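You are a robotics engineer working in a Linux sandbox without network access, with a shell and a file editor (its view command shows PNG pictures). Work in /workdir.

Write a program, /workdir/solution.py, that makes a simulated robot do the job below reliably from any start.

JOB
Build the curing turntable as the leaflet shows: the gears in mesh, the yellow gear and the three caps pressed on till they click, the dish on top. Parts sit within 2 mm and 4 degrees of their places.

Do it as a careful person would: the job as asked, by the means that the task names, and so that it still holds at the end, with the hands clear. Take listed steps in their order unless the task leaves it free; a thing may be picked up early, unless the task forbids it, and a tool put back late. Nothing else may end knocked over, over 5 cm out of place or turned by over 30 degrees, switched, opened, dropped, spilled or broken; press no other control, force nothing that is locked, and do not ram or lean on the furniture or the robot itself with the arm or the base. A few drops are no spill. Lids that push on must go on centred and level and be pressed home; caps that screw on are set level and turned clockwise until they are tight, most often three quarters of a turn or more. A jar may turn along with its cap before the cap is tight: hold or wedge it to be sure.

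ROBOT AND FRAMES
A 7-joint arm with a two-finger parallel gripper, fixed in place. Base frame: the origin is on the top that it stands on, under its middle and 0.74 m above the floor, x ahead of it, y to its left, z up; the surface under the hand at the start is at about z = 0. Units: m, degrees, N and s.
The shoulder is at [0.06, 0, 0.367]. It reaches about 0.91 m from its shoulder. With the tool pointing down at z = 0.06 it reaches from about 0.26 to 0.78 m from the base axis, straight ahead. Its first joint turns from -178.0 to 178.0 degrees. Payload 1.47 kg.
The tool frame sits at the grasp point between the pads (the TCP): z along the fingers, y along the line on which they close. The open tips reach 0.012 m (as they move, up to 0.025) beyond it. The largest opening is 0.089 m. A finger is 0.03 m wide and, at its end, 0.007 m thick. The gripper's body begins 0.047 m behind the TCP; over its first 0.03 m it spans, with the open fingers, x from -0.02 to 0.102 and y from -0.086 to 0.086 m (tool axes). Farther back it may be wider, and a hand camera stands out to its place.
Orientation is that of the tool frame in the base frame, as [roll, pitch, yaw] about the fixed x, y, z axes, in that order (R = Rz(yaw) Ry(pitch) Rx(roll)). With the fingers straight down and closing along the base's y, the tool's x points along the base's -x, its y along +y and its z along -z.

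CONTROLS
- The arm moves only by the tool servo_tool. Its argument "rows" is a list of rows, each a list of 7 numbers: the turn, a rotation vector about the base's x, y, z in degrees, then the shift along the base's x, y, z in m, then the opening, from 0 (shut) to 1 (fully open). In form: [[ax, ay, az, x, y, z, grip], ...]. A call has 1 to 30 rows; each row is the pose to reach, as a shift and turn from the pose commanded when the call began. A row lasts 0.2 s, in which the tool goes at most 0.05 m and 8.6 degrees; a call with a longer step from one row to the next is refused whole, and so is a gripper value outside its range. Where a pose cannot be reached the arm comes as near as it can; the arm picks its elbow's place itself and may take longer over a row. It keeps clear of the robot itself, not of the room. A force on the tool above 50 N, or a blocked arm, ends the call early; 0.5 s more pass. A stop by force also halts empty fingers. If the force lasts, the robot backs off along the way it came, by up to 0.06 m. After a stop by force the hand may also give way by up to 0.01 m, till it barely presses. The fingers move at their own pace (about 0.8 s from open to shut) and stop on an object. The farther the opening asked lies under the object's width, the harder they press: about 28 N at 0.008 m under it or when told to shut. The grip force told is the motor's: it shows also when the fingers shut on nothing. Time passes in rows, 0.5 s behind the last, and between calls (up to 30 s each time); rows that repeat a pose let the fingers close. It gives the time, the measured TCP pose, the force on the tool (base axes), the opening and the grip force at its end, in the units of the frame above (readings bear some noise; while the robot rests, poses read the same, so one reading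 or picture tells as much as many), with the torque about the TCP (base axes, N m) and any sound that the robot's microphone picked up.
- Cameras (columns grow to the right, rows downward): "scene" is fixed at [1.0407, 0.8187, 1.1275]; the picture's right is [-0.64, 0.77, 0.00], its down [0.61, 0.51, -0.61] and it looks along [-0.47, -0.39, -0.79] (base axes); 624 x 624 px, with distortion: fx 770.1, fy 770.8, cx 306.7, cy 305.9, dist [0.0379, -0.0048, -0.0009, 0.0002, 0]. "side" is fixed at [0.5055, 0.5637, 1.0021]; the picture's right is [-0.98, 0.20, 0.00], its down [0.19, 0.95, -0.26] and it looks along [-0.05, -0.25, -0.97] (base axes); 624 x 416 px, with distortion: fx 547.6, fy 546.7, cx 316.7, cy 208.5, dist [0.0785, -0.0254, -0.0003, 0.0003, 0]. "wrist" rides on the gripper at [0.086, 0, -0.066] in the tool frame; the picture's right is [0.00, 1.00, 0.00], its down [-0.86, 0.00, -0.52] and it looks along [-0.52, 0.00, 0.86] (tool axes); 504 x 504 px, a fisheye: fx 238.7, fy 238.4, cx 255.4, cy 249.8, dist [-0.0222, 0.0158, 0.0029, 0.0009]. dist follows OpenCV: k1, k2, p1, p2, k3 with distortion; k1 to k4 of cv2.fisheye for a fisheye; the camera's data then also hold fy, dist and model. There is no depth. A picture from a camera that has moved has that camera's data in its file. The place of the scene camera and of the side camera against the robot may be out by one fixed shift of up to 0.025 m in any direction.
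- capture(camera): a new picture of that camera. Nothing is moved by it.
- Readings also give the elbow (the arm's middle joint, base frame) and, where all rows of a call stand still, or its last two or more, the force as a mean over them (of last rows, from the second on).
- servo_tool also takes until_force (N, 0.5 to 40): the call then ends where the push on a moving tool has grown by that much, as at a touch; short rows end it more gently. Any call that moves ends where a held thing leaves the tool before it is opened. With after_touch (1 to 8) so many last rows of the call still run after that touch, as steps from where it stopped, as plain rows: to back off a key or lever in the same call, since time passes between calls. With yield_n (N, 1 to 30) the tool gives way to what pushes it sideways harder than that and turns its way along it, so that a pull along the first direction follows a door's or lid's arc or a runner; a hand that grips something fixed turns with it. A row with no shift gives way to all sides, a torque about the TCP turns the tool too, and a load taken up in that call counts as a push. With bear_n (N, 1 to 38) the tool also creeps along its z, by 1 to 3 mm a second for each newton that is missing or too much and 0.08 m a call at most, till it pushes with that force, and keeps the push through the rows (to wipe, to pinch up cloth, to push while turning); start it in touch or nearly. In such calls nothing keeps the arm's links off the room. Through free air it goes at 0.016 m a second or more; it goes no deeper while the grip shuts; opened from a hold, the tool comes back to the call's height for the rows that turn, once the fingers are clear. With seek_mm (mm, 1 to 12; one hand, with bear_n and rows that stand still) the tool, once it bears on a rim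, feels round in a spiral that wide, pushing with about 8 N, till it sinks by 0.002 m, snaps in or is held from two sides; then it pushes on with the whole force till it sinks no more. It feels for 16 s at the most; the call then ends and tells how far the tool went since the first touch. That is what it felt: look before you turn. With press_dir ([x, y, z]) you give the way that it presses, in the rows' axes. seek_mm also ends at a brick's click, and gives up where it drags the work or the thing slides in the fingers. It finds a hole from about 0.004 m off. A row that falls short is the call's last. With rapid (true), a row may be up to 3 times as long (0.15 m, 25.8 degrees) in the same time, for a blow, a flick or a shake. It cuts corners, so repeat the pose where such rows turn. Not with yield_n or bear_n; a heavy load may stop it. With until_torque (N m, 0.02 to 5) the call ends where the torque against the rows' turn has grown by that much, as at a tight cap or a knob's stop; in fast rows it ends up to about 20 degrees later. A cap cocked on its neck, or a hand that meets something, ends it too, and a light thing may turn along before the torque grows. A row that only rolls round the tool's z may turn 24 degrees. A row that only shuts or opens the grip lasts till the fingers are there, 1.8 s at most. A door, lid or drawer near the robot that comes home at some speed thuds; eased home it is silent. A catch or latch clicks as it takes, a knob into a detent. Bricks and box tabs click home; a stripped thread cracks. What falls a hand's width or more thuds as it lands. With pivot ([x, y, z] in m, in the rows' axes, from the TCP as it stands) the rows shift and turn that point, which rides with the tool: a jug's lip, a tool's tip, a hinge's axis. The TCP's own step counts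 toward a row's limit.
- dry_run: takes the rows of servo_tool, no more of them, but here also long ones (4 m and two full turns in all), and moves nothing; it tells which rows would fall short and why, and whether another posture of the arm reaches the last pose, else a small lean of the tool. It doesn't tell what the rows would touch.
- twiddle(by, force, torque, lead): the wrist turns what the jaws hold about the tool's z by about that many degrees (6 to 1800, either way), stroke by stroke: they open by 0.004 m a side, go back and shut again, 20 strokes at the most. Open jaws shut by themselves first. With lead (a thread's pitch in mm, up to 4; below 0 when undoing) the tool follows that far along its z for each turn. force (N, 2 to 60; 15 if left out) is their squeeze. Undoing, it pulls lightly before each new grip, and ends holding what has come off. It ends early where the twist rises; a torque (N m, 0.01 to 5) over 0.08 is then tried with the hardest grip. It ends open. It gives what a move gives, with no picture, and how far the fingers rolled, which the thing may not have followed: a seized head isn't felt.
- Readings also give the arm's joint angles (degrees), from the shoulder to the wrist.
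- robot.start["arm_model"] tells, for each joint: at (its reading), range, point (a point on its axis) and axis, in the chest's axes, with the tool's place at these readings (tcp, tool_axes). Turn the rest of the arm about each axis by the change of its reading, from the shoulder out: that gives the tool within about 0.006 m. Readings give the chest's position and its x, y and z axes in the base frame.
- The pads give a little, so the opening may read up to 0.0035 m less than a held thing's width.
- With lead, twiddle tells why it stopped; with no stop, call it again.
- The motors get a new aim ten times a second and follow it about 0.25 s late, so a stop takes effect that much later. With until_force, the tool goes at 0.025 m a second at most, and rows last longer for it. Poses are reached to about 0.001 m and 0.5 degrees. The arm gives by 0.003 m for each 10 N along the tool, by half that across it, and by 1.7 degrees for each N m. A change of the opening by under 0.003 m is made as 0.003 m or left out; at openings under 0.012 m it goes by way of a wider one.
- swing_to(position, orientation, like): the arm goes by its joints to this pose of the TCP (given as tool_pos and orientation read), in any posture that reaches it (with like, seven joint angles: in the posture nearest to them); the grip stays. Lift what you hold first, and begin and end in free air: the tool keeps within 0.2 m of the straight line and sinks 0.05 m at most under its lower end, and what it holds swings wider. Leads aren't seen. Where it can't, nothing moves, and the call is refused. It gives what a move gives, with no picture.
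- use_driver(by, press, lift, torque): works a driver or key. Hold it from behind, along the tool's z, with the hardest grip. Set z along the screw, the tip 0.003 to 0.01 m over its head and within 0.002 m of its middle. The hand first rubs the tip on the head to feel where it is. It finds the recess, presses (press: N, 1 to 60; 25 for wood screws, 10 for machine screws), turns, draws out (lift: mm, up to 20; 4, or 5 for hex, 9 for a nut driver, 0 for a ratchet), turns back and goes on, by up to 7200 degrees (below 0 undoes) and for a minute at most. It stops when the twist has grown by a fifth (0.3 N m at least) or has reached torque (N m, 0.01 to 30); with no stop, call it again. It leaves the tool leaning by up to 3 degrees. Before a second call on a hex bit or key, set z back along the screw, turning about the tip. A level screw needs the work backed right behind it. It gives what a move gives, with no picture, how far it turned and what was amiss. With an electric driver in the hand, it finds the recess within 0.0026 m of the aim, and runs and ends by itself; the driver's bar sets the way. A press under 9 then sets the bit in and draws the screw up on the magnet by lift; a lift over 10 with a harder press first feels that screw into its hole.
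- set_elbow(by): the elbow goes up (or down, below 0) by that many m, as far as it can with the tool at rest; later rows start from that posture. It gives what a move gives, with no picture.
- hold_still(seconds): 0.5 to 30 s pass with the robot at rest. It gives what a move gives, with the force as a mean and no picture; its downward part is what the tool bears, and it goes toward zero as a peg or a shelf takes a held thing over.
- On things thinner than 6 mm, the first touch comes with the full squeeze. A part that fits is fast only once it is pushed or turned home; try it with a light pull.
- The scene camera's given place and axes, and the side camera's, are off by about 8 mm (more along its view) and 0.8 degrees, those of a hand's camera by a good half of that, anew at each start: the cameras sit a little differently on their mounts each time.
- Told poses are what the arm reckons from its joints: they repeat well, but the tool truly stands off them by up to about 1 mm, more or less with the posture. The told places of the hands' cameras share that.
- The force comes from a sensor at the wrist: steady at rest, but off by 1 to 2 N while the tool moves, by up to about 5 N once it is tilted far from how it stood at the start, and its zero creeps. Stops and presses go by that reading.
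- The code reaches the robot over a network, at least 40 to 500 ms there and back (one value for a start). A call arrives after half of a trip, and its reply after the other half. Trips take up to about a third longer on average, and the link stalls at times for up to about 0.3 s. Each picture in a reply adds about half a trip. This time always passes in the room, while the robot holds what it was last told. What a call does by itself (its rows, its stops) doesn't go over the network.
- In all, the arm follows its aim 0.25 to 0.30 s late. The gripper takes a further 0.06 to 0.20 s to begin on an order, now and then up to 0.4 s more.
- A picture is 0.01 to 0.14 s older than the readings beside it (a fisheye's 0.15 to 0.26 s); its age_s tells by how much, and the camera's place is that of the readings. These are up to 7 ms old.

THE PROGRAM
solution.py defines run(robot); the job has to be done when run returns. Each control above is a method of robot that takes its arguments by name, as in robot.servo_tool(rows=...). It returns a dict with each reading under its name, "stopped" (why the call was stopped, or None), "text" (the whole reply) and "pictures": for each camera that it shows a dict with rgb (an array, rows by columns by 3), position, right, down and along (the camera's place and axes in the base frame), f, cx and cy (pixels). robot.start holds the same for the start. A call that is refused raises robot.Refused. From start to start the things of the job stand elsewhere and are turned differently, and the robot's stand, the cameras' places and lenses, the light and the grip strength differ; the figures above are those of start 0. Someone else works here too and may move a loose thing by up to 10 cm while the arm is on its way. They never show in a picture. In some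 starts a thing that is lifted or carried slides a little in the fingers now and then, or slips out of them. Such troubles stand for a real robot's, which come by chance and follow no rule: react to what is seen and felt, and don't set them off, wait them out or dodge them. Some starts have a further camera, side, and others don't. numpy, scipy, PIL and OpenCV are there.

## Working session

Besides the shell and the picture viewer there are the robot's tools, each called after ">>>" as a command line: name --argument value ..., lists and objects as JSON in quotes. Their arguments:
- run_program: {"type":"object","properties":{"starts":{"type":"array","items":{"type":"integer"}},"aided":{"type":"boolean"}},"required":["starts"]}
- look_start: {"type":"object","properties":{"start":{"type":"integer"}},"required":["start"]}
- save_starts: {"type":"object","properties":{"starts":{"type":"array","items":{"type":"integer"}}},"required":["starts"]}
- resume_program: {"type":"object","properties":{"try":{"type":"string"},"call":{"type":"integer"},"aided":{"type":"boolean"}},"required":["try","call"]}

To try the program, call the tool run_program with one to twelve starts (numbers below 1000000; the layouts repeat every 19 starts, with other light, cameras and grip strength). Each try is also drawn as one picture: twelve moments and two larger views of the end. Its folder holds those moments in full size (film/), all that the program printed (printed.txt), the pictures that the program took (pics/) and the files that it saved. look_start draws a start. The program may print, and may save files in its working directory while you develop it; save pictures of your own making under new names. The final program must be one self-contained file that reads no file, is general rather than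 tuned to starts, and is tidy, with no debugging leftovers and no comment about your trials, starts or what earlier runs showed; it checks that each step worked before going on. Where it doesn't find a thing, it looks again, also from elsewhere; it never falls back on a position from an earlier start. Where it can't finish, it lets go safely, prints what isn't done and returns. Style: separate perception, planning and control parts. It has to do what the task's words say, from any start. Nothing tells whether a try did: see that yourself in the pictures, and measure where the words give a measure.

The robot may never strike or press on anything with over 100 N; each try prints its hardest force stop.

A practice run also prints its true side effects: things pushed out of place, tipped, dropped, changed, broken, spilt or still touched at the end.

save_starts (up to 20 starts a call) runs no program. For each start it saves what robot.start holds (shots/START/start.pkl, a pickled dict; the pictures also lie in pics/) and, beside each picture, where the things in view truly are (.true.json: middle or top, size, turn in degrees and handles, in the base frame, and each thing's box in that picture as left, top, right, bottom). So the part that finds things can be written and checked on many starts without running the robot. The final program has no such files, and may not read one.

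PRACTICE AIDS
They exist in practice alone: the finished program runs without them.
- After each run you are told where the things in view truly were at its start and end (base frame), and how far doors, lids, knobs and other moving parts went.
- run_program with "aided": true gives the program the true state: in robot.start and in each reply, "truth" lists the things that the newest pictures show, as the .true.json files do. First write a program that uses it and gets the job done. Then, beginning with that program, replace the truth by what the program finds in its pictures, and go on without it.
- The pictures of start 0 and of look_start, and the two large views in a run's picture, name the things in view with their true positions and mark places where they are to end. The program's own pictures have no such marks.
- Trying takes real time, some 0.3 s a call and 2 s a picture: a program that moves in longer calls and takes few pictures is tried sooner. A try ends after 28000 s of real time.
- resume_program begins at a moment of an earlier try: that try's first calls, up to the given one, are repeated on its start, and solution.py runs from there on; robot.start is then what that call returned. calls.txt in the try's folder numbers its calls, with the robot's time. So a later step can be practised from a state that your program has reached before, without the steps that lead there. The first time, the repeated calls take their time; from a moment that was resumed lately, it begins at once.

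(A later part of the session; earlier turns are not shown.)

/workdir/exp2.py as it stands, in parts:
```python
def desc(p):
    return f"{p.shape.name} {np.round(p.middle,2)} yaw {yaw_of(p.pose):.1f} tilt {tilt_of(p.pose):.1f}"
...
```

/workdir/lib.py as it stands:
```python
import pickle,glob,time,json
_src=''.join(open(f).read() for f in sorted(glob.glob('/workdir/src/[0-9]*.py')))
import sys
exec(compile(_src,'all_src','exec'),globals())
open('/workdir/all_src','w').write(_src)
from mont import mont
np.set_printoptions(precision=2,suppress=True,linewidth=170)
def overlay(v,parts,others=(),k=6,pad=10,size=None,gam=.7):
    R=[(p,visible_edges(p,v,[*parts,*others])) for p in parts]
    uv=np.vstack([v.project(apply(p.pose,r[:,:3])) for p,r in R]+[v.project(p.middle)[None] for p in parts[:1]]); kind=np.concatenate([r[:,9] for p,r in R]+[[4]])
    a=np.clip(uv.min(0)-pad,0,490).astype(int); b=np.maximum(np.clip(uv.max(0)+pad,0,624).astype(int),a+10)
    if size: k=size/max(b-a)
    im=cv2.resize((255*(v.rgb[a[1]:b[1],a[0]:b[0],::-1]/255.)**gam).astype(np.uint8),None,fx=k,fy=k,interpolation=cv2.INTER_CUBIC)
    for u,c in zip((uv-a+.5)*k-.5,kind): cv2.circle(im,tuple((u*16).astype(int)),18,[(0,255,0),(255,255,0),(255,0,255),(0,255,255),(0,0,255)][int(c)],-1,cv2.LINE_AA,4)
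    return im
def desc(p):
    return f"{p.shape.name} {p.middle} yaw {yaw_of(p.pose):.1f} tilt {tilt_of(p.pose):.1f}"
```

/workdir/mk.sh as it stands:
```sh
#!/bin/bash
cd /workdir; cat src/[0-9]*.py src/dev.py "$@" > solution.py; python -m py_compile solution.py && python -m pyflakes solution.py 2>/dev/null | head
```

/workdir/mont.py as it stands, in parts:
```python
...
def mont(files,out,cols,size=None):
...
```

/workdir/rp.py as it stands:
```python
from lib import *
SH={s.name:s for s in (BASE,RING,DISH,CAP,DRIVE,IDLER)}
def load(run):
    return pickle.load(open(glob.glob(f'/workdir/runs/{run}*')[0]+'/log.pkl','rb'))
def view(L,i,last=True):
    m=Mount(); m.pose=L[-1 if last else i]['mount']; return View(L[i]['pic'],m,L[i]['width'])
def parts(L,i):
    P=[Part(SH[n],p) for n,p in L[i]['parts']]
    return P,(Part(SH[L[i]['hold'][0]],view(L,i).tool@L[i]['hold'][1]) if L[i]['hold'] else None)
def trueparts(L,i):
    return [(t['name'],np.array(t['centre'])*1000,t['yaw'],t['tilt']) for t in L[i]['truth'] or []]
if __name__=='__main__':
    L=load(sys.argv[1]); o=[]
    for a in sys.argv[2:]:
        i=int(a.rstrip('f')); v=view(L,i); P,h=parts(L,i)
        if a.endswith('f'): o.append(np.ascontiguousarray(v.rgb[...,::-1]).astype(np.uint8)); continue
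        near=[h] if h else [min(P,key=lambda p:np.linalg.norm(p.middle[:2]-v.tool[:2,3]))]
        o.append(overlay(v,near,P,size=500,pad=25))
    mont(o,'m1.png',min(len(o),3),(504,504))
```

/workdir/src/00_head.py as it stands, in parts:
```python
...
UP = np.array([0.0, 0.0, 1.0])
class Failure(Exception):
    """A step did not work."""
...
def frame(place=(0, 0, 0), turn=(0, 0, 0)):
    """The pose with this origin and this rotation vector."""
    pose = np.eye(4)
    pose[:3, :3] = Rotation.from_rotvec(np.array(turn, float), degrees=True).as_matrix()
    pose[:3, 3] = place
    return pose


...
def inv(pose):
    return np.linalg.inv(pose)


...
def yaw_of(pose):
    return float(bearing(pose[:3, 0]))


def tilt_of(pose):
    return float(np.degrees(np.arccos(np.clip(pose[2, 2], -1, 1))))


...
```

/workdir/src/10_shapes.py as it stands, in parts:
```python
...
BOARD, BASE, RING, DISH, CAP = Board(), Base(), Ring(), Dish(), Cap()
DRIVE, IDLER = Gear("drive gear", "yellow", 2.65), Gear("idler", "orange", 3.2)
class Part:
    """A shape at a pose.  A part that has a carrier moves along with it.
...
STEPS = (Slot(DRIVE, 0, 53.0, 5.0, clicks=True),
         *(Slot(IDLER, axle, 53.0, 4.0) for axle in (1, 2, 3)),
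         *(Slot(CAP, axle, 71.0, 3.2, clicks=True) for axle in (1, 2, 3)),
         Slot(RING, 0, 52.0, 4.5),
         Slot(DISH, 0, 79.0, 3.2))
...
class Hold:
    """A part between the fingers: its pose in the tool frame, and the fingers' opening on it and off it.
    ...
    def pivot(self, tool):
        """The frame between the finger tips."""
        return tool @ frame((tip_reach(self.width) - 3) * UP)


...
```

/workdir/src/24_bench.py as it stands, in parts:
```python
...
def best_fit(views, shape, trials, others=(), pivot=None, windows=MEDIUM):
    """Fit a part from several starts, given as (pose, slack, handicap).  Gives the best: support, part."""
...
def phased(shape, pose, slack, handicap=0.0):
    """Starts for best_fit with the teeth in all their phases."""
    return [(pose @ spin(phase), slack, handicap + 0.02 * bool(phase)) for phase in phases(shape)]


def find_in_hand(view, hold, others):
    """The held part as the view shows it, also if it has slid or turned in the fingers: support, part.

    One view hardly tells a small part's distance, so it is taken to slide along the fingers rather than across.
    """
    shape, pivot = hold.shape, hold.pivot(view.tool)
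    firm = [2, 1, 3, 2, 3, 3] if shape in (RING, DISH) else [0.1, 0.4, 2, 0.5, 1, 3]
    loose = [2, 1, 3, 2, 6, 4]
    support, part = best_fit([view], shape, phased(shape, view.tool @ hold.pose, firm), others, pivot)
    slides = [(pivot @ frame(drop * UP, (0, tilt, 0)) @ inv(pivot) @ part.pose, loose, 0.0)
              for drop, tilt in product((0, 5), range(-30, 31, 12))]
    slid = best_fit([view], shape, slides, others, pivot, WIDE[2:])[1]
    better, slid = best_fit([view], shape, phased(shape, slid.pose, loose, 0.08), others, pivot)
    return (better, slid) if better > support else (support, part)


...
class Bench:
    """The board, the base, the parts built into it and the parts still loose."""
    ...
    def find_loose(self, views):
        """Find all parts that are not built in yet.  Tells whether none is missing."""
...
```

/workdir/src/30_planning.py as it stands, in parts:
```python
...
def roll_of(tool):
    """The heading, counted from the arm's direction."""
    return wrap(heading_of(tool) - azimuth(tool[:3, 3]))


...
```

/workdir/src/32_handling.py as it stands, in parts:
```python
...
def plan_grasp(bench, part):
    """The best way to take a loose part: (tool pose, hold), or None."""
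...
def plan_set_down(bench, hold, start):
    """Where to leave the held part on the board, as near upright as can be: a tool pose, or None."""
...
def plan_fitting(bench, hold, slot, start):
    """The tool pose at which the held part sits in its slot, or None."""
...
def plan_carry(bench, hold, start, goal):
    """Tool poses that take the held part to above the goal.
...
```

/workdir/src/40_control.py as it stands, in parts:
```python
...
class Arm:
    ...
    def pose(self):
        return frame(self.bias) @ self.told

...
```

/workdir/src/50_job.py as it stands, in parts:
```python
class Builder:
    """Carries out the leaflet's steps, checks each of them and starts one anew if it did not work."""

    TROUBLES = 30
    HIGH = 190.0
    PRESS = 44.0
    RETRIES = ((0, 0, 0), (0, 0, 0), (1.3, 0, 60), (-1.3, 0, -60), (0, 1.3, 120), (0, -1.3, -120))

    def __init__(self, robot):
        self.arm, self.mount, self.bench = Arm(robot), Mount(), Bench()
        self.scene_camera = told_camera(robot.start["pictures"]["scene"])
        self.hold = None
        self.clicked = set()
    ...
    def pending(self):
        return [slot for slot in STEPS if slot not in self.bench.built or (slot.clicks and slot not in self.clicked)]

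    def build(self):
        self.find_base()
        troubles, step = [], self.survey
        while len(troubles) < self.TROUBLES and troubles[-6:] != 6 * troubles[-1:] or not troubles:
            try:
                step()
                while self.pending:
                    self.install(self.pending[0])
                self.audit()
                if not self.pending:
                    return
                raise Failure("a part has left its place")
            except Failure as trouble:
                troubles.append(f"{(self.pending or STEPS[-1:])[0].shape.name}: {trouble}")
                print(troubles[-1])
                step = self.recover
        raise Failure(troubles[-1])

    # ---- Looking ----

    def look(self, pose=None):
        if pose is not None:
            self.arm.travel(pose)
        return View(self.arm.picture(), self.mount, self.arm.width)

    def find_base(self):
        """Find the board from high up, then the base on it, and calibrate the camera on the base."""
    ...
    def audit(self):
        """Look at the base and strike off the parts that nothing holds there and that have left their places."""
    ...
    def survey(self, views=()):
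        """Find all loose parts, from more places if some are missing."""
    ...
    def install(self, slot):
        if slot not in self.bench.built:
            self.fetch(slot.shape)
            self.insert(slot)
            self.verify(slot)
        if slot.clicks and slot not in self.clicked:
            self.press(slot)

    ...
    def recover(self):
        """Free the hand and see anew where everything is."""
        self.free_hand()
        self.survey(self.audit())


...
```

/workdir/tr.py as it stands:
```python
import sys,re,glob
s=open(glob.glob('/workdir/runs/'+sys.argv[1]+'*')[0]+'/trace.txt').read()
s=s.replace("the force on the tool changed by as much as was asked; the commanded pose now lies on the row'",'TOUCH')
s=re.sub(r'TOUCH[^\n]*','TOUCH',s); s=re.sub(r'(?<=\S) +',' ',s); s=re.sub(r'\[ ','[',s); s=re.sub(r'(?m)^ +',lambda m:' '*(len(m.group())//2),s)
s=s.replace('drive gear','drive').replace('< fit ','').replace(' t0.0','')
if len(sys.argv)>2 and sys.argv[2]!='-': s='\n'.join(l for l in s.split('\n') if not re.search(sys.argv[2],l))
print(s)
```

```bash
cd /workdir; cat > t8.py <<'E'
from rp import *
def bench(L,i,nb=0):
    P,h=parts(L,i); B=Bench(); B.base=P[0]; B.board=Part(BOARD,L[i]['board'])
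    ids=L[i].get('built',list(range(nb)))
    for k,p in zip(ids,P[1:]): B.built[STEPS[k]]=Part(p.shape,p.pose,B.base)
    B.loose=P[1+len(ids):]; return B,h
class tm:
    def __init__(s,n): s.n=n
    def __enter__(s): s.t=time.time()
    def __exit__(s,*a): print(f'   [{s.n} {time.time()-s.t:.1f}s]')
if __name__=='__main__':
  for r in sys.argv[1:]:
    L=load(r); B,_=bench(L,11); V=[view(L,i) for i in range(7,11)]
    with tm('find_loose'): print(B.find_loose(V))
    for p in B.loose: print(desc(p))
    for p in list(B.loose):
        t0=time.time(); g=plan_grasp(B,p); t1=time.time()
        if not g: print(desc(p),'NONE'); continue
        tool,hold=g; B.loose.remove(p)
        slot=[s for s in STEPS if s.shape is p.shape][0]
        goal=frame(slot.pose(B.base)[:3,3],yaw_of(p.pose)*UP)@inv(hold.pose)
        if slot.shape in (DRIVE,CAP,DISH): goal=plan_fitting(B,hold,slot,tool)
        t2=time.time()
        if not hold.ready: goal=plan_set_down(B,hold,tool)
        t3=time.time()
        path=plan_carry(B,hold,tool,goal); t4=time.time()
        print(p.shape.name,tool[:3,3],round(roll_of(tool)),round(180-tilt_of(tool)),hold.ready,hold.pose[:3,3],'->',goal[:3,3],round(roll_of(goal)),len(path),'z',np.array([q[2,3] for q in path]).round()[::4],np.diff([t0,t1,t2,t3,t4]))
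        B.loose.append(p)
E
python t8.py 011_start10 011_start0
```

```text
True
   [find_loose 9.8s]
ring [ 471.55 -146.33   24.5 ] yaw -0.0 tilt 0.0
dish [223.81 101.37  19.5 ] yaw -0.0 tilt 0.0
drive gear [485.65  93.02  17.  ] yaw 0.0 tilt 0.0
idler [255.65 338.02   9.  ] yaw 0.0 tilt 0.0
idler [218.15 285.52   9.  ] yaw 0.0 tilt 0.0
idler [405.65 175.52   9.  ] yaw 0.0 tilt 0.0
cap [415.65  63.02  13.5 ] yaw 0.0 tilt 0.0
cap [ 693.15 -209.48    5.5 ] yaw 0.0 tilt 0.0
cap [583.15 -81.98  13.5 ] yaw 0.0 tilt 0.0
ring [ 446.39 -189.91   46.74] -4 0 True [  0.   -50.32  38.74] -> [349.34 -72.59  98.74] -16 20 z [ 58.  95. 120. 147. 147.] [0.69 0.   0.   0.41]
dish [209.69 154.05  44.13] -31 0 True [ 0.   54.54 36.13] -> [397.55  20.42 123.13] -28 26 z [ 56.  68.  68. 114. 139. 145. 145.] [0.48 0.02 0.   0.77]
drive gear [485.65  93.02  43.99] -57 0 True [ 0.    0.   35.99] -> [374.5  -29.    96.99] -30 18 z [ 58.  68. 108. 121. 135.] [3.11 0.06 0.   0.5 ]
idler [255.65 338.02  35.99] -105 0 True [ 0.   -0.   35.99] -> [358.43 -54.34  96.99] -35 39 z [ 50.  58.  58.  58.  58.  58.  84. 108. 135. 135.] [2.51 0.   0.   1.16]
idler [218.15 285.52  35.99] -16 0 True [ 0.   -0.   35.99] -> [358.43 -54.34  96.99] 55 39 z [ 50.  58.  58.  58.  58.  58.  83. 108. 135. 135.] [0.78 0.   0.   1.05]
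idler [405.65 175.52  35.99] -72 0 True [-0.    0.   35.99] -> [358.43 -54.34  96.99] -35 34 z [ 47.  58.  58.  58.  58.  58. 106. 108. 135.] [1.22 0.   0.   0.7 ]
cap [415.65  63.02  35.46] 50 0 True [ 0.    0.   27.46] -> [358.43 -54.34 106.46] 50 17 z [ 47.  94. 109. 124. 124.] [1.36 0.05 0.   0.37]
cap [ 693.15 -209.48   27.46] 108 0 True [ 0.    0.   27.46] -> [358.43 -54.34 106.46] 70 40 z [ 39.  39.  47.  47.  68.  78.  67.  94. 112. 123.] [1.03 0.06 0.   0.82]
cap [583.15 -81.98  35.46] -36 0 True [ 0.    0.   27.46] -> [358.43 -54.34 106.46] -35 26 z [ 47.  47.  47.  71.  96. 122. 124.] [1.28 0.05 0.   0.64]
True
   [find_loose 8.0s]
ring [595.79 229.96  24.5 ] yaw 0.0 tilt 0.0
dish [245.22 219.34  19.5 ] yaw -0.0 tilt 0.0
drive gear [386.92 341.75  17.  ] yaw 0.0 tilt 0.0
idler [304.42 404.25   9.  ] yaw 0.0 tilt 0.0
idler [244.42 396.75  17.  ] yaw 0.0 tilt 0.0
idler [166.92 371.75   9.  ] yaw 0.0 tilt 0.0
cap [791.92 241.75  13.5 ] yaw 0.0 tilt 0.0
cap [624.42 354.25  13.5 ] yaw 0.0 tilt 0.0
cap [466.92 366.75  13.5 ] yaw 0.0 tilt 0.0
ring [608.81 181.35  46.74] -3 0 True [  0.   -50.32  38.74] -> [432.67 194.95  98.74] -13 22 z [ 58.  70. 120. 147. 147. 147.] [0.51 0.   0.   0.45]
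dish [197.99 246.61  44.13] -1 0 True [ 0.   54.54 36.13] -> [384.59 285.34 123.13] -1 21 z [ 56.  68. 111. 139. 145. 145.] [0.47 0.01 0.   0.51]
drive gear [386.92 341.75  43.99] 59 0 True [ 0.    0.   35.99] -> [419.64 243.56  96.99] 31 19 z [ 58.  59. 108. 116. 134.] [1.08 0.05 0.   0.35]
idler [304.42 404.25  35.99] -74 0 True [-0.    0.   35.99] -> [420.51 213.57  96.99] -46 28 z [ 47.  58.  58.  58. 105. 121. 135.] [1.24 0.   0.   0.59]
idler [244.42 396.75  43.99] -80 0 True [ 0.    0.   35.99] -> [420.51 213.57  96.99] -46 28 z [ 58.  58.  58.  58. 105. 121. 135.] [1.11 0.   0.   0.7 ]
idler [166.92 371.75  35.99] -89 0 True [ 0.    0.   35.99] -> [420.51 213.57  96.99] -46 32 z [ 47.  58.  58.  58.  59. 106. 121. 135.] [0.65 0.   0.   0.82]
cap [784.66 239.81  34.14] -3 20 False [-1.88  0.   27.13] -> [547.74 336.16  36.84] 0 32 z [40. 40. 49. 78. 78. 78. 68. 49.] [2.96 0.02 1.56 0.52]
cap [624.42 354.25  35.46] -32 0 True [ 0.    0.   27.46] -> [420.51 213.57 106.46] -31 27 z [ 47.  47.  58.  47.  94. 122. 124.] [1.25 0.06 0.   0.68]
cap [466.92 366.75  35.46] -102 0 True [-0.    0.   27.46] -> [420.51 213.57 106.46] -71 19 z [ 47.  81.  96. 122. 124.] [1.66 0.06 0.   0.43]
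```

```bash
cd /workdir; cat > t9.py <<'E'
from t8 import *
W={'ring':7.4,'dish':5.3,'cap':14,'idler':16,'drive gear':16}
for r in sys.argv[1:]:
    L=load(r)
    for i,e in enumerate(L):
        if e['hold'] and L[i-1]['hold']:
            P,h=parts(L,i); v=view(L,i); sh=h.shape
            hold=Hold(sh,e['hold'][1],W[sh.name],W[sh.name]+12); t0=time.time()
            s,p=find_in_hand(v,hold,P); d=inv(h.pose)@p.pose
            print(r,i,sh.name,f"w{e['width']:.1f} s{s:.2f} {s/sh.clear:.2f}",p.middle-h.middle,f"yaw {yaw_of(d):.1f} tilt {tilt_of(p.pose):.1f} {time.time()-t0:.1f}s")
E
python t9.py 011_start0 011_start4 011_start18 011_start3
```

```text
011_start0 15 drive gear w16.0 s0.66 0.87 [ 0.12 -0.09  0.13] yaw 0.6 tilt 0.3 0.7s
011_start0 21 idler w16.0 s0.78 1.03 [0.08 0.04 0.17] yaw 0.5 tilt 0.2 0.8s
011_start0 27 idler w15.5 s0.82 1.08 [ 0.11 -0.07  0.18] yaw 0.6 tilt 0.4 0.7s
011_start0 43 idler w15.5 s0.73 0.96 [-0.03 -0.1   0.35] yaw -11.3 tilt 0.3 0.8s
011_start4 15 drive gear w15.6 s0.72 0.94 [0.03 0.07 0.28] yaw 0.3 tilt 0.4 0.8s
011_start4 21 idler w16.1 s0.71 0.93 [ 0.05 -0.07 -0.06] yaw 0.4 tilt 0.3 0.8s
011_start4 27 idler w15.6 s0.68 0.89 [0.19 0.1  0.15] yaw -0.0 tilt 0.5 0.7s
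011_start4 33 idler w16.1 s0.65 0.85 [-0.05  0.06 -0.02] yaw -0.5 tilt 0.1 0.8s
011_start4 39 cap w13.6 s0.73 1.08 [ 0.18 -0.17 -0.02] yaw 0.0 tilt 0.3 0.3s
011_start4 45 cap w13.6 s0.70 1.03 [-0.21  0.22 -0.04] yaw -0.3 tilt 0.2 0.3s
011_start4 68 cap w14.0 s0.68 1.00 [ 0.04 -0.05 -0.12] yaw 0.1 tilt 0.1 0.3s
011_start4 74 ring w6.0 s0.71 1.59 [-0.02  0.04 -0.76] yaw 0.2 tilt 0.8 1.9s
011_start4 80 dish w3.9 s0.57 0.88 [-7.49 -2.59 -4.12] yaw 5.3 tilt 17.5 0.6s
011_start18 15 drive gear w15.6 s0.75 0.98 [0.09 0.06 0.09] yaw -0.4 tilt 0.2 0.8s
011_start18 21 idler w15.6 s0.60 0.78 [0.84 0.69 1.08] yaw -0.3 tilt 3.4 0.8s
011_start18 27 idler w15.6 s0.60 0.79 [ 2.05 -1.47  2.5 ] yaw 0.2 tilt 3.3 0.9s
011_start18 33 idler w15.6 s0.73 0.96 [ 0.05 -0.07  0.03] yaw 0.0 tilt 0.6 1.0s
011_start18 39 cap w13.5 s0.65 0.95 [ 0.01  0.09 -0.67] yaw -0.0 tilt 0.2 0.4s
011_start18 45 cap w13.5 s0.66 0.96 [-0.01 -0.2  -1.63] yaw 0.1 tilt 0.2 0.4s
011_start18 51 cap w14.0 s0.77 1.13 [0.01 0.09 0.22] yaw 0.0 tilt 0.1 0.4s
011_start18 57 ring w6.0 s0.68 1.52 [-0.22 -0.09 -3.96] yaw -1.7 tilt 0.9 2.3s
011_start18 68 ring w6.0 s0.73 1.63 [-0.    0.06 -0.24] yaw 0.2 tilt 0.5 2.3s
011_start18 79 ring w0.0 s0.39 0.86 [ 0.06  0.01 -1.13] yaw -1.5 tilt 2.1 2.4s
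011_start18 85 dish w4.7 s0.90 1.39 [ 0.12  0.26 -0.04] yaw 0.1 tilt 0.7 0.8s
011_start3 15 drive gear w16.0 s0.70 0.92 [-0.35 -1.58  1.51] yaw -0.9 tilt 2.2 0.9s
011_start3 21 idler w15.6 s0.69 0.91 [ 0.16 -0.   -0.1 ] yaw -0.2 tilt 0.6 0.9s
011_start3 27 idler w15.6 s0.65 0.86 [ 0.07 -0.15  1.05] yaw 0.4 tilt 0.4 0.9s
011_start3 33 idler w0.0 s0.48 0.63 [-4.    0.54 -0.55] yaw 9.1 tilt 7.8 0.8s
011_start3 54 idler w15.6 s0.65 0.86 [0.06 0.1  0.97] yaw -1.2 tilt 0.0 0.9s
```

```bash
cd /workdir; cat > t10.py <<'E'
from t8 import *
W={'ring':7.4,'dish':5.3,'cap':14,'idler':16,'drive gear':16}
o=[]
for r,i in (('011_start18',21),('011_start18',27),('011_start3',15),('011_start4',80)):
    L=load(r); e=L[i]
    P,h=parts(L,i); v=view(L,i); sh=h.shape
    hold=Hold(sh,e['hold'][1],W[sh.name],W[sh.name]+12)
    s,p=find_in_hand(v,hold,P)
    s0,p0=best_fit([v],sh,phased(sh,h.pose,[0.1,0.4,2,0.5,1,3]),P,hold.pivot(v.tool))
    print(s0,s,hold.pose[:3,3],(inv(v.tool)@p0.pose)[:3,2:].T,(inv(v.tool)@p.pose)[:3,2:].T)
    o+=[overlay(v,[p0],P,size=400,pad=12),overlay(v,[p],P,size=400,pad=12)]
mont(o,'m1.png',4,(404,404))
E
python t10.py; python tr.py 011_start18 - | sed -n '/install idler@1/,/install idler@3/p' | grep -E 'lower|hold|#.*w15' | head -60
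```

```text
0.5768696218729019 0.5952546190833434 [ 0.03  0.17 35.97] [[-0.01 -0.   -1.  ]
 [ 0.2   0.07 35.75]] [[-0.06 -0.01 -1.  ]
 [ 1.63  0.07 34.87]]
0.5585585585585585 0.6007283507338886 [-1.15  0.03 35.96] [[-0.01 -0.   -1.  ]
 [-1.01  0.17 35.62]] [[-0.06  0.   -1.  ]
 [ 1.88  0.3  33.44]]
0.6697247706422018 0.6981651376146789 [ 0.37 -0.15 35.98] [[-0.01  0.   -1.  ]
 [ 0.5  -0.12 35.85]] [[-0.03  0.03 -1.  ]
 [ 2.22 -0.62 34.46]]
0.22673651975977974 0.5688506857559524 [ -0.73 -54.85  36.08] [[  0.01   0.    -1.  ]
 [ -1.47 -54.63  36.83]] [[  0.27   0.13  -0.95]
 [-11.48 -58.45  39.7 ]]
   < plan_grasp ([404.2 122.1 44. ] h-53 l0, hold[-0. 0. 35.99] ax[-0. -0. -1.] )
   #87 174.8 [403.5 122.8 43.6] F [0. -0.1 0.1] T [0.01, -0.01, 0.04] w15.6
   > measure_hold v20 (1.50, 1.50, 0.10, 0.30, 0.30, 3)
   < measure_hold idler[403.7 122.4 16.8] y21.9 t0.1
   #89 177.0 [403.6 122.5 63.3] F [0. 0.1 0. ] T [-0.03, -0.01, 0.03] w15.6
   #92 183.3 [329.4 -39.9 128.5] F [0.1 0. 0. ] T [0.01, 0.02, 0.03] w15.6
   > measure_hold v21 (1, 1, 0.30, 0.50, 0.50, 3)
   < measure_hold idler[329.5 -39.9 101.7] y104.4 t0.3
   #94 185.4 [329.4 -39.9 128.6] F [-0.1 0. -0.2] T [0.0, -0.01, 0.03] w15.6
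   #95 186.8 [329.5 -39.9 128.5] F [-0. -0.1 -0.1] T [0.03, -0.02, 0.04] w15.6
   #96 189.5 [330. -40.2 119.7] F [-0.2 -0.3 0.3] T [-0.02, -0.01, 0.04] w15.6 stopped in row 9: the force on the tool changed by as much as was asked; the commanded pose now lies on the ro
   #97 190.9 [330. -40.2 119.7] F [-0. -0.2 0.2] T [0.01, 0.01, 0.04] w15.6
   #98 192.4 [329.9 -40.3 119.6] F [0. 0. 0.3] T [-0.02, 0.02, 0.04] w15.6 stopped in row 3: the force on the tool changed by as much as was asked; the commanded pose now lies on the ro
   #99 193.8 [329.9 -40.3 119.6] F [-0. -0.1 0.2] T [0.02, 0.02, 0.04] w15.6
   #100 195.3 [329.8 -40.3 119.5] F [0. 0. -0.1] T [0.01, 0.01, 0.03] w15.6 stopped in row 3: the force on the tool changed by as much as was asked; the commanded pose now lies on the ro
   #101 196.7 [329.8 -40.3 119.5] F [-0.1 -0.1 0.1] T [-0.02, 0.01, 0.04] w15.6
   #102 198.2 [329.8 -40.4 119.5] F [-0.1 0.1 0.3] T [-0.02, 0.02, 0.03] w15.6 stopped in row 3: the force on the tool changed by as much as was asked; the commanded pose now lies on the ro
   #103 199.9 [329.7 -40.3 119.4] F [-0.1 -0.1 0.1] T [0.01, 0.03, 0.03] w15.6
   #104 201.4 [329.8 -40.4 119.4] F [0. -0.1 -0.2] T [0.03, 0.0, 0.04] w15.6 stopped in row 3: the force on the tool changed by as much as was asked; the commanded pose now lies on the ro
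   #105 202.8 [329.7 -40.4 119.3] F [0. -0.1 -0.1] T [0.0, 0.0, 0.04] w15.6
   #106 204.3 [329.6 -40.4 119.2] F [0. -0.2 -0.2] T [0.03, -0.01, 0.03] w15.6 stopped in row 3: the force on the tool changed by as much as was asked; the commanded pose now lies on the ro
   #107 205.7 [329.6 -40.4 119.2] F [-0.1 -0.1 -0. ] T [0.03, 0.0, 0.04] w15.6
   #108 207.2 [329.6 -40.4 119.2] F [0. -0.2 0.2] T [0.04, 0.03, 0.03] w15.6 stopped in row 3: the force on the tool changed by as much as was asked; the commanded pose now lies on the ro
   #109 208.6 [329.7 -40.6 119.1] F [-0.1 -0.2 -0. ] T [0.03, 0.02, 0.03] w15.6
   #110 210.2 [329.7 -40.6 119.1] F [-0.2 -0.2 0.4] T [0.03, 0.01, 0.03] w15.6 stopped in row 3: the force on the tool changed by as much as was asked; the commanded pose now lies on the ro
   #111 211.7 [329.6 -40.6 119. ] F [-0.1 -0.2 -0. ] T [0.02, 0.0, 0.03] w15.6
   #112 213.2 [329.6 -40.6 119.1] F [-0.2 -0.2 0.5] T [0.04, 0.01, 0.03] w15.6 stopped in row 3: the force on the tool changed by as much as was asked; the commanded pose now lies on the ro
   #113 214.7 [329.5 -40.6 119. ] F [-0.1 -0.1 0. ] T [0.02, 0.0, 0.03] w15.6
   #114 216.2 [329.6 -40.6 119. ] F [0. -0.2 0. ] T [0.03, 0.0, 0.02] w15.6 stopped in row 3: the force on the tool changed by as much as was asked; the commanded pose now lies on the ro
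   #115 217.7 [329.5 -40.6 118.9] F [-0.1 -0.1 0.1] T [0.02, 0.01, 0.02] w15.6
   #116 219.1 [329.5 -40.6 118.9] F [-0.1 -0.2 0.2] T [0.0, -0.01, 0.02] w15.6 stopped in row 3: the force on the tool changed by as much as was asked; the commanded pose now lies on the ro
   #117 220.5 [329.5 -40.6 118.8] F [-0. -0.2 0.1] T [0.0, 0.0, 0.02] w15.6
   #118 221.9 [329.4 -40.3 117.9] F [-0.1 -0.8 -0.2] T [0.0, -0.02, 0.03] w15.6 stopped in row 2: the force on the tool changed by as much as was asked; the commanded pose now lies on the ro
   #119 223.4 [329.4 -40.3 118. ] F [-0.1 -0.6 -0.2] T [0.0, -0.01, 0.03] w15.6
   #120 226.8 [329.1 -40.4 104.7] F [0. -0.4 0.1] T [-0.01, 0.01, 0.03] w15.6 stopped in row 13: the force on the tool changed by as much as was asked; the commanded pose now lies on the r
   #121 228.2 [329.1 -40.4 104.8] F [-0.1 -0.3 0. ] T [0.02, -0.02, 0.03] w15.6
   #122 230.0 [329.2 -40.5 102.1] F [-0.3 -0.6 0.1] T [0.04, -0.01, 0.04] w15.6 stopped in row 4: the force on the tool changed by as much as was asked; the commanded pose now lies on the ro
   #123 231.4 [329.2 -40.5 102.1] F [-0.2 -0.2 0. ] T [0.02, -0.01, 0.04] w15.6
   #124 233.2 [329.1 -40.4 99.3] F [-0.1 -0.4 -0.2] T [0.03, -0.01, 0.03] w15.6 stopped in row 4: the force on the tool changed by as much as was asked; the commanded pose now lies on the ro
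   #125 234.6 [329.1 -40.4 99.4] F [-0.1 -0.2 -0.1] T [0.07, -0.03, 0.03] w15.6
   #126 236.2 [329.4 -40.5 98.3] F [-2.1 -2.9 0.8] T [-0.03, 0.04, 0.03] w15.6
   #127 237.8 [329. -40.5 97.1] F [-0.1 -0.4 0. ] T [0.03, -0.02, 0.03] w15.6
   #128 239.3 [329.5 -40.7 96.1] F [-1.2 -0.2 3.5] T [-0.01, -0.02, 0.04] w15.6
   #129 240.9 [329.5 -40.7 96.1] F [-2.3 0. 6.3] T [0.05, 0.01, 0.04] w15.6
   #130 242.5 [329.3 -40.5 97. ] F [-0.1 -0.1 -0. ] T [0.05, -0.01, 0.03] w15.6
  < lower -0.68
   < plan_grasp ([306.3 147.6 44. ] h46 l0, hold[-0. -0. 35.99] ax[0. -0. -1.] )
   #146 270.5 [306. 147.3 43.1] F [-0.1 -0.2 0. ] T [0.04, -0.05, 0.04] w15.6
   > measure_hold v26 (1.50, 1.50, 0.10, 0.30, 0.30, 3)
   < measure_hold idler[305.2 146.4 16.5] y1.6 t0.1
   #148 272.7 [306.1 146.5 63.4] F [0.2 0.1 -0.2] T [-0.01, 0.02, 0.03] w15.6
   #151 278.5 [380.5 -27.2 128.8] F [-0.1 -0.1 -0.1] T [0.02, -0.03, 0.03] w15.6
   > measure_hold v27 (1, 1, 0.30, 0.50, 0.50, 3)
   < measure_hold idler[379.5 -26.7 102.3] y-74.7 t0.1
   #153 280.6 [380.6 -27.2 129. ] F [-0.2 -0.2 0.2] T [0.03, -0.04, 0.02] w15.6
   #154 281.9 [380.6 -27.2 129. ] F [-0.1 -0.2 0.2] T [0.07, -0.02, 0.02] w15.6
   #155 285.0 [380.3 -26.9 118.7] F [-0.1 -0.3 0.3] T [0.03, 0.02, 0.03] w15.6 stopped in row 10: the force on the tool changed by as much as was asked; the commanded pose now lies on the r
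   #156 286.4 [380.3 -26.9 118.7] F [-0.2 -0.3 0.2] T [0.04, 0.01, 0.03] w15.6
   #157 288.0 [380. -26.9 118.2] F [-0.2 -0.2 -0.2] T [0.02, -0.01, 0.02] w15.6 stopped in row 3: the force on the tool changed by as much as was asked; the commanded pose now lies on the ro
   #158 289.4 [380.4 -26.9 118.1] F [-1.4 0. 0.1] T [0.03, 0.07, 0.02] w15.6
```

View /workdir/m1.png

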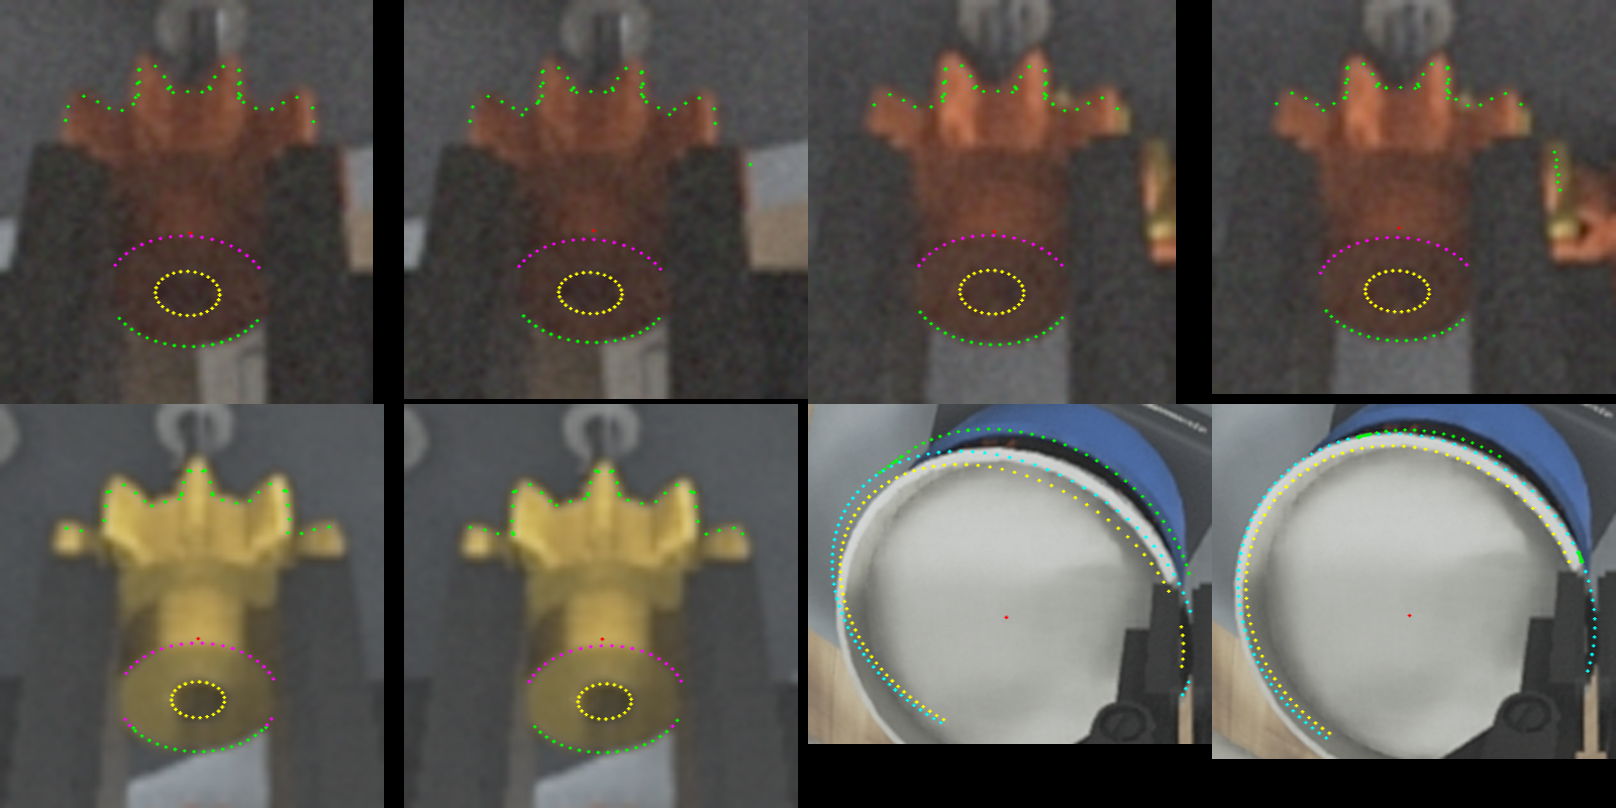

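```bash
cd /workdir; python - <<'E'
import re
p='src/24_bench.py'; s=open(p).read()
s=s.replace("""    loose = [2, 1, 3, 2, 6, 4]
""","""    loose = [*firm[:4], 6, 4]
""")
open(p,'w').write(s)
p='src/50_job.py'; s=open(p).read()
old=s[s.index("        troubles, step = [], self.survey"):s.index("    # ---- Looking ----")]
new='''        troubles = []
        while True:
            try:
                if troubles:
                    self.recover()
                else:
                    self.survey()
                while self.pending:
                    self.install(self.pending[0])
                self.audit()
                if not self.pending:
                    return
                raise Failure("it has left its place")
            except Failure as trouble:
                troubles.append(f"{(self.pending or STEPS[-1:])[0].shape.name}: {trouble}")
                print(troubles[-1])
                if len(troubles) == self.TROUBLES or troubles[-self.REPEATS:] == self.REPEATS * troubles[-1:]:
                    raise

'''
s=s.replace(old,new).replace("    TROUBLES = 30\n","    TROUBLES, REPEATS = 30, 6\n")
open(p,'w').write(s)
E
./mk.sh; python t9.py 011_start18 011_start3 | cut -c5-
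```

```text
start18 15 drive gear w15.6 s0.75 0.98 [0.09 0.06 0.09] yaw -0.4 tilt 0.2 0.9s
start18 21 idler w15.6 s0.59 0.78 [0.23 0.37 0.34] yaw -0.5 tilt 4.0 0.9s
start18 27 idler w15.6 s0.56 0.73 [-0.01 -0.15  0.34] yaw -0.5 tilt 0.5 0.9s
start18 33 idler w15.6 s0.73 0.96 [ 0.05 -0.07  0.03] yaw 0.0 tilt 0.6 0.9s
start18 39 cap w13.5 s0.65 0.95 [ 0.01  0.09 -0.67] yaw -0.0 tilt 0.2 0.4s
start18 45 cap w13.5 s0.66 0.96 [-0.01 -0.2  -1.63] yaw 0.1 tilt 0.2 0.4s
start18 51 cap w14.0 s0.77 1.13 [0.01 0.09 0.22] yaw 0.0 tilt 0.1 0.4s
start18 57 ring w6.0 s0.68 1.52 [-0.22 -0.09 -3.96] yaw -1.7 tilt 0.9 2.2s
start18 68 ring w6.0 s0.73 1.63 [-0.    0.06 -0.24] yaw 0.2 tilt 0.5 2.1s
start18 79 ring w0.0 s0.39 0.86 [ 0.06  0.01 -1.13] yaw -1.5 tilt 2.1 2.2s
start18 85 dish w4.7 s0.90 1.39 [ 0.12  0.26 -0.04] yaw 0.1 tilt 0.7 0.8s
start3 15 drive gear w16.0 s0.67 0.88 [-0.08 -0.03  0.13] yaw 1.0 tilt 0.4 0.9s
start3 21 idler w15.6 s0.69 0.91 [ 0.16 -0.   -0.1 ] yaw -0.2 tilt 0.6 0.9s
start3 27 idler w15.6 s0.65 0.86 [ 0.07 -0.15  1.05] yaw 0.4 tilt 0.4 0.8s
start3 33 idler w0.0 s0.41 0.54 [-0.02 -0.02  1.43] yaw 8.0 tilt 0.2 0.8s
start3 54 idler w15.6 s0.65 0.86 [0.06 0.1  0.97] yaw -1.2 tilt 0.0 0.9s
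```

>>> run_program --starts '[0,4,3,9]' --aided true

```text
start 0: the program ran to its end; ended at 656 s after 376 calls; force stops 0; side effects: none; picture: runs/013_start0/film.png
truly, at the start (base frame, m): turntable base middle [0.419, 0.243, 0.047], turned -179.0 degrees; orange idler gear middle [0.306, 0.405, 0.014], turned -19.0 degrees; orange idler gear middle [0.241, 0.398, 0.016], turned 70.0 degrees; orange idler gear middle [0.169, 0.371, 0.017], turned -31.0 degrees; blue ring gear middle [0.595, 0.227, 0.025], turned -179.0 degrees; white drip dish middle [0.245, 0.218, 0.02], turned -179.0 degrees; yellow drive gear middle [0.387, 0.338, 0.017], turned 56.0 degrees; white axle cap middle [0.466, 0.367, 0.014], turned 128.0 degrees; white axle cap middle [0.623, 0.353, 0.014], turned -179.0 degrees; white axle cap middle [0.793, 0.239, 0.006], turned -137.0 degrees; turntable kit board middle [0.419, 0.263, 0.004], turned -179.0 degrees; turntable leaflet middle [0.595, -0.014, 0.133], turned -180.0 degrees
truly, at the end (base frame, m): turntable base middle [0.42, 0.243, 0.047], turned -179.0 degrees; orange idler gear middle [0.421, 0.213, 0.07], turned 63.0 degrees; orange idler gear middle [0.445, 0.259, 0.07], turned -28.0 degrees; orange idler gear middle [0.394, 0.257, 0.07], turned -59.0 degrees; blue ring gear middle [0.42, 0.243, 0.077], turned -133.0 degrees; white drip dish middle [0.419, 0.243, 0.099], turned 162.0 degrees; yellow drive gear middle [0.42, 0.243, 0.07], turned 16.0 degrees; white axle cap middle [0.421, 0.213, 0.084], turned 118.0 degrees; white axle cap middle [0.446, 0.259, 0.084], turned -118.0 degrees; white axle cap middle [0.394, 0.258, 0.084], turned -117.0 degrees; turntable kit board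 middle [0.419, 0.263, 0.004], turned -179.0 degrees; turntable leaflet middle [0.595, -0.014, 0.133], turned -180.0 degrees
The turntable is built.
pictures 72 calls 376 cpu 73 elbow 37

start 4: the program ran to its end; ended at 656 s after 354 calls; force stops 0; side effects: none; picture: runs/013_start4/film.png
truly, at the start (base frame, m): turntable base middle [0.318, 0.235, 0.047], turned 99.0 degrees; orange idler gear middle [0.288, 0.404, 0.015], turned -1.0 degrees; orange idler gear middle [0.223, 0.392, 0.017], turned -20.0 degrees; orange idler gear middle [0.081, 0.317, 0.017], turned 36.0 degrees; blue ring gear middle [0.525, 0.223, 0.025], turned -180.0 degrees; white drip dish middle [0.175, 0.222, 0.02], turned -180.0 degrees; yellow drive gear middle [0.36, 0.367, 0.017], turned -114.0 degrees; white axle cap middle [0.412, 0.332, 0.014], turned -160.0 degrees; white axle cap middle [0.428, 0.393, 0.014], turned -144.0 degrees; white axle cap middle [0.712, 0.279, 0.006], turned 134.0 degrees; turntable kit board middle [0.35, 0.263, 0.004], turned -180.0 degrees
truly, at the end (base frame, m): turntable base middle [0.319, 0.236, 0.047], turned 99.0 degrees; orange idler gear middle [0.289, 0.231, 0.07], turned 37.0 degrees; orange idler gear middle [0.338, 0.213, 0.07], turned -54.0 degrees; orange idler gear middle [0.33, 0.264, 0.07], turned 98.0 degrees; blue ring gear middle [0.318, 0.235, 0.077], turned 143.0 degrees; white drip dish middle [0.318, 0.235, 0.099], turned 141.0 degrees; yellow drive gear middle [0.319, 0.236, 0.07], turned -124.0 degrees; white axle cap middle [0.289, 0.231, 0.084], turned -160.0 degrees; white axle cap middle [0.338, 0.212, 0.084], turned -154.0 degrees; white axle cap middle [0.329, 0.264, 0.084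], turned 105.0 degrees; turntable kit board middle [0.35, 0.263, 0.004], turned -180.0 degrees; turntable leaflet middle [0.557, -0.012, 0.133], turned 179.0 degrees
The turntable is built.
pictures 71 calls 354 cpu 70 elbow 24

start 3: the program ran to its end; ended at 762 s after 414 calls; force stops 0; side effects: none; picture: runs/013_start3/film.png
truly, at the start (base frame, m): turntable base middle [0.253, -0.409, 0.047], turned 14.0 degrees; orange idler gear middle [0.388, -0.341, 0.016], turned -49.0 degrees; orange idler gear middle [0.305, -0.257, 0.017], turned -132.0 degrees; orange idler gear middle [0.422, -0.141, 0.009], turned 131.0 degrees; blue ring gear middle [0.211, -0.588, 0.025], turned 91.0 degrees; white drip dish middle [0.207, -0.238, 0.02], turned 91.0 degrees; yellow drive gear middle [0.335, -0.522, 0.017], turned 91.0 degrees; white axle cap middle [0.401, -0.477, 0.007], turned -87.0 degrees; white axle cap middle [0.336, -0.618, 0.014], turned 91.0 degrees; white axle cap middle [0.149, -0.663, 0.014], turned -105.0 degrees; turntable leaflet middle [-0.01, -0.58, 0.133], turned 90.0 degrees
truly, at the end (base frame, m): turntable base middle [0.253, -0.41, 0.047], turned 14.0 degrees; orange idler gear middle [0.246, -0.381, 0.07], turned 55.0 degrees; orange idler gear middle [0.232, -0.431, 0.07], turned 84.0 degrees; orange idler gear middle [0.282, -0.419, 0.07], turned -126.0 degrees; blue ring gear middle [0.253, -0.411, 0.077], turned 122.0 degrees; white drip dish middle [0.253, -0.41, 0.099], turned 81.0 degrees; yellow drive gear middle [0.253, -0.41, 0.07], turned 110.0 degrees; white axle cap middle [0.246, -0.381, 0.084], turned 139.0 degrees; white axle cap middle [0.232, -0.431, 0.084], turned 71.0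 degrees; white axle cap middle [0.282, -0.419, 0.084], turned -94.0 degrees; turntable kit board middle [0.249, -0.413, 0.004], turned 91.0 degrees; turntable leaflet middle [-0.01, -0.58, 0.133], turned 90.0 degrees
The turntable is built.
pictures 77 calls 414 cpu 82 elbow 191

start 9: the program ran to its end; ended at 595 s after 344 calls; force stops 0; side effects: none; picture: runs/013_start9/film.png
truly, at the start (base frame, m): turntable base middle [0.339, -0.026, 0.047], turned 102.0 degrees; orange idler gear middle [0.409, 0.12, 0.017], turned -72.0 degrees; orange idler gear middle [0.25, 0.335, 0.009], turned -66.0 degrees; orange idler gear middle [0.32, 0.175, 0.017], turned -10.0 degrees; blue ring gear middle [0.47, -0.145, 0.025], turned 135.0 degrees; white drip dish middle [0.223, 0.102, 0.02], turned 135.0 degrees; yellow drive gear middle [0.481, 0.105, 0.014], turned -23.0 degrees; white axle cap middle [0.548, -0.046, 0.014], turned 135.0 degrees; white axle cap middle [0.433, 0.073, 0.014], turned 172.0 degrees; white axle cap middle [0.695, -0.139, 0.006], turned 0.0 degrees; turntable kit board middle [0.375, 0.007, 0.004], turned 135.0 degrees; turntable leaflet middle [0.299, -0.293, 0.133], turned 136.0 degrees
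truly, at the end (base frame, m): turntable base middle [0.34, -0.026, 0.047], turned 102.0 degrees; orange idler gear middle [0.311, -0.031, 0.07], turned -17.0 degrees; orange idler gear middle [0.349, 0.003, 0.07], turned -110.0 degrees; orange idler gear middle [0.36, -0.048, 0.07], turned -19.0 degrees; blue ring gear middle [0.339, -0.025, 0.077], turned 136.0 degrees; white drip dish middle [0.339, -0.025, 0.099], turned 92.0 degrees; yellow drive gear middle [0.34, -0.026, 0.07], turned 26.0 degrees; white axle cap middle [0.36, -0.048, 0.084], turned 145.0 degrees; white axle cap middle [0.311, -0.032, 0.084], turned -171.0 degrees; white axle cap middle [0.349, 0.003, 0.084], turned -30.0 degrees; turntable kit board middle [0.375, 0.007, 0.004], turned 135.0 degrees; turntable leaflet middle [0.299, -0.293, 0.133], turned 136.0 degrees
The turntable is built.
pictures 68 calls 344 cpu 76 elbow 214
```

```bash
cd /workdir; for r in 013_start3 013_start9; do python tr.py $r - | grep -n -B3 -A1 ELBOW | cut -c1-190 | awk 'NR<=40'; echo; python tr.py $r - | grep -c ELBOW; done
```

```text
171-  > hover idler@2
172-   < plan_fitting [230.7 -429.6 97.2] h-143 l0
173-   > carry [230.7 -429.6 97.2] h-143 l0
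174:    #148 277.3 [274. -306. 106.9] F [0.4 0.3 -0.5] T [-0.05, 0.03, 0.0] w15.6 ELBOW 50 [-12.4, 13.9, -38.9, 147.9, 22.4, 22.9, 57.9]
175:    #149 280.9 [230.4 -429.8 135.8] F [0.3 0.5 -0.4] T [-0.07, 0.05, 0.0] w15.6 ELBOW 78 [-25.9, 23.8, -41.7, 129.1, 27.1, 35.5, 55.0]
176-   > measure_hold 
--
183-   < track_base (v31) base[252.9 -408.7 46.5] y13.5 True
184-   < plan_fitting [230.7 -429.4 97.3] h-143 l0
185-  < hover [230.7 -429.4 97.3] h-143 l0
186:  #151 283.5 [230.7 -429.8 135.8] F [0.3 0.4 -0.5] T [-0.06, 0.03, 0.0] w15.6 ELBOW 78 [-25.9, 23.8, -41.7, 129.1, 27.1, 35.5, 55.0]
187:   #152 284.7 [230.7 -429.8 135.8] F [0.4 0.4 -0.5] T [-0.06, 0.06, 0.0] w15.6 ELBOW 78 [-25.9, 23.8, -41.7, 129.1, 27.1, 35.5, 55.0]
188:   #153 291.6 [231.1 -429.3 97.1] F [1.1 1.5 -0.1] T [-0.05, 0.04, 0.0] w15.6 ELBOW 87 [-30.2, 29.4, -36.1, 128.4, 33.5, 31.3, 50.5]
189:   #154 292.9 [231.1 -429.2 96.8] F [0.9 1.1 -0.1] T [-0.07, 0.04, 0.01] w15.6 stopped in row 2: the force on the tool changed by as much as was asked; the commanded pose now lies on the
190:   #155 294.1 [231.1 -429.2 96.8] F [0.6 0.7 -0.2] T [-0.08, 0.05, 0.01] w15.6 ELBOW 87 [-30.2, 29.5, -36.1, 128.4, 33.5, 31.2, 50.6]
191:   #156 295.5 [231.1 -429.3 96.8] F [0.1 1.6 2.4] T [-0.06, 0.05, 0.0] w15.6 ELBOW 87 [-30.2, 29.5, -36.1, 128.4, 33.5, 31.2, 50.6]
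192:   #157 296.9 [231.1 -429.3 96.8] F [-0.3 2.8 5. ] T [-0.03, 0.05, 0.0] w15.6 ELBOW 87 [-30.2, 29.5, -36.1, 128.4, 33.6, 31.2, 50.5]
193:   #158 298.3 [230.9 -428.8 96.8] F [1.6 -0.7 -0.3] T [-0.12, 0.0, 0.0] w15.6 ELBOW 88 [-30.2, 29.3, -36.0, 128.6, 33.6, 31.0, 50.4]
194-  < lower -0.51
195-  > release 
196:   #159 299.9 [231. -428.9 96.8] F [0.7 0.2 -0.2] T [-0.06, 0.06, 0.01] w27.5 ELBOW 87 [-30.2, 29.4, -36.0, 128.6, 33.6, 31.0, 50.4]
197:   #160 301.6 [230.4 -428.7 121.1] F [0.3 0.2 -0.5] T [-0.03, 0.04, -0.01] w27.5 ELBOW 82 [-27.4, 25.7, -39.7, 129.3, 29.6, 33.6, 53.2]
198- > verify idler@2
199:  #161 302.8 [230.3 -428.5 129.5] F [0.3 0.4 -0.2] T [-0.07, 0.05, 0.0] w59.7 ELBOW 80 [-26.4, 24.5, -40.9, 129.4, 28.2, 34.6, 54.2]
200-   (v32) base[253.1 -408.6 46.5] y13.4 0.82
--
205- > fetch idler
206-  > take idler[423.9 -142.1 9. ] y0.0
207-   > inspect idler[423.9 -142.1 9. ] y0.0
208:    #163 304.8 [231.1 -428.8 144.5] F [0.4 0.4 -0.6] T [-0.06, 0.06, 0.0] w59.7 ELBOW 75 [-24.8, 22.3, -43.0, 129.4, 25.6, 36.3, 56.0]
209-     < best_fit (0.77, idler[421.8 -139.1 9.5] y10.2 t0.3)
--
272-   > carry [329.3 -309.6 37.1] h-49 l53
273-    #210 401.8 [329.1 -309.7 56.3] F [-0.6 2.3 0.2] T [-0.18, -0.02, -0.12] w13.6
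274-    #211 403.0 [329.1 -310. 56.1] F [-0.6 2.3 0.2] T [-0.18, -0.02, -0.11] w13.6
275:    #212 408.2 [329.4 -309.7 36.8] F [-0.5 2.6 1. ] T [-0.16, -0.02, -0.11] w13.6 stopped in row 17: the force on the tool changed by as much as was asked; the commanded pose now lies on
276:    #213 409.4 [329.4 -309.8 36.8] F [-0.6 2.6 0.7] T [-0.17, -0.02, -0.12] w13.6 ELBOW 188 [-3.8, 77.1, -35.4, 149.6, 3.3, -84.3, 47.8]
277:    #214 410.8 [329.3 -309.8 36.8] F [-0.8 2.8 3. ] T [-0.2, -0.04, -0.11] w13.6 ELBOW 188 [-3.8, 77.2, -35.3, 149.6, 3.5, -84.5, 47.8]
278:    #215 412.2 [329.4 -309.8 36.8] F [-0.4 2.2 0.8] T [-0.17, -0.02, -0.11] w13.6 ELBOW 188 [-3.8, 77.1, -35.4, 149.6, 3.3, -84.3, 47.8]
279-   < lower -0.39

21
1-> find_base 
2: #1 1.1 [459.6 -62.4 370.2] F [0.1 0.3 -0.2] T [-0.04, 0.0, -0.01] w88.8 ELBOW 214 [-96.5, -51.0, 63.2, 121.1, 44.1, 88.5, 133.4]
3- < find_board True

1
```

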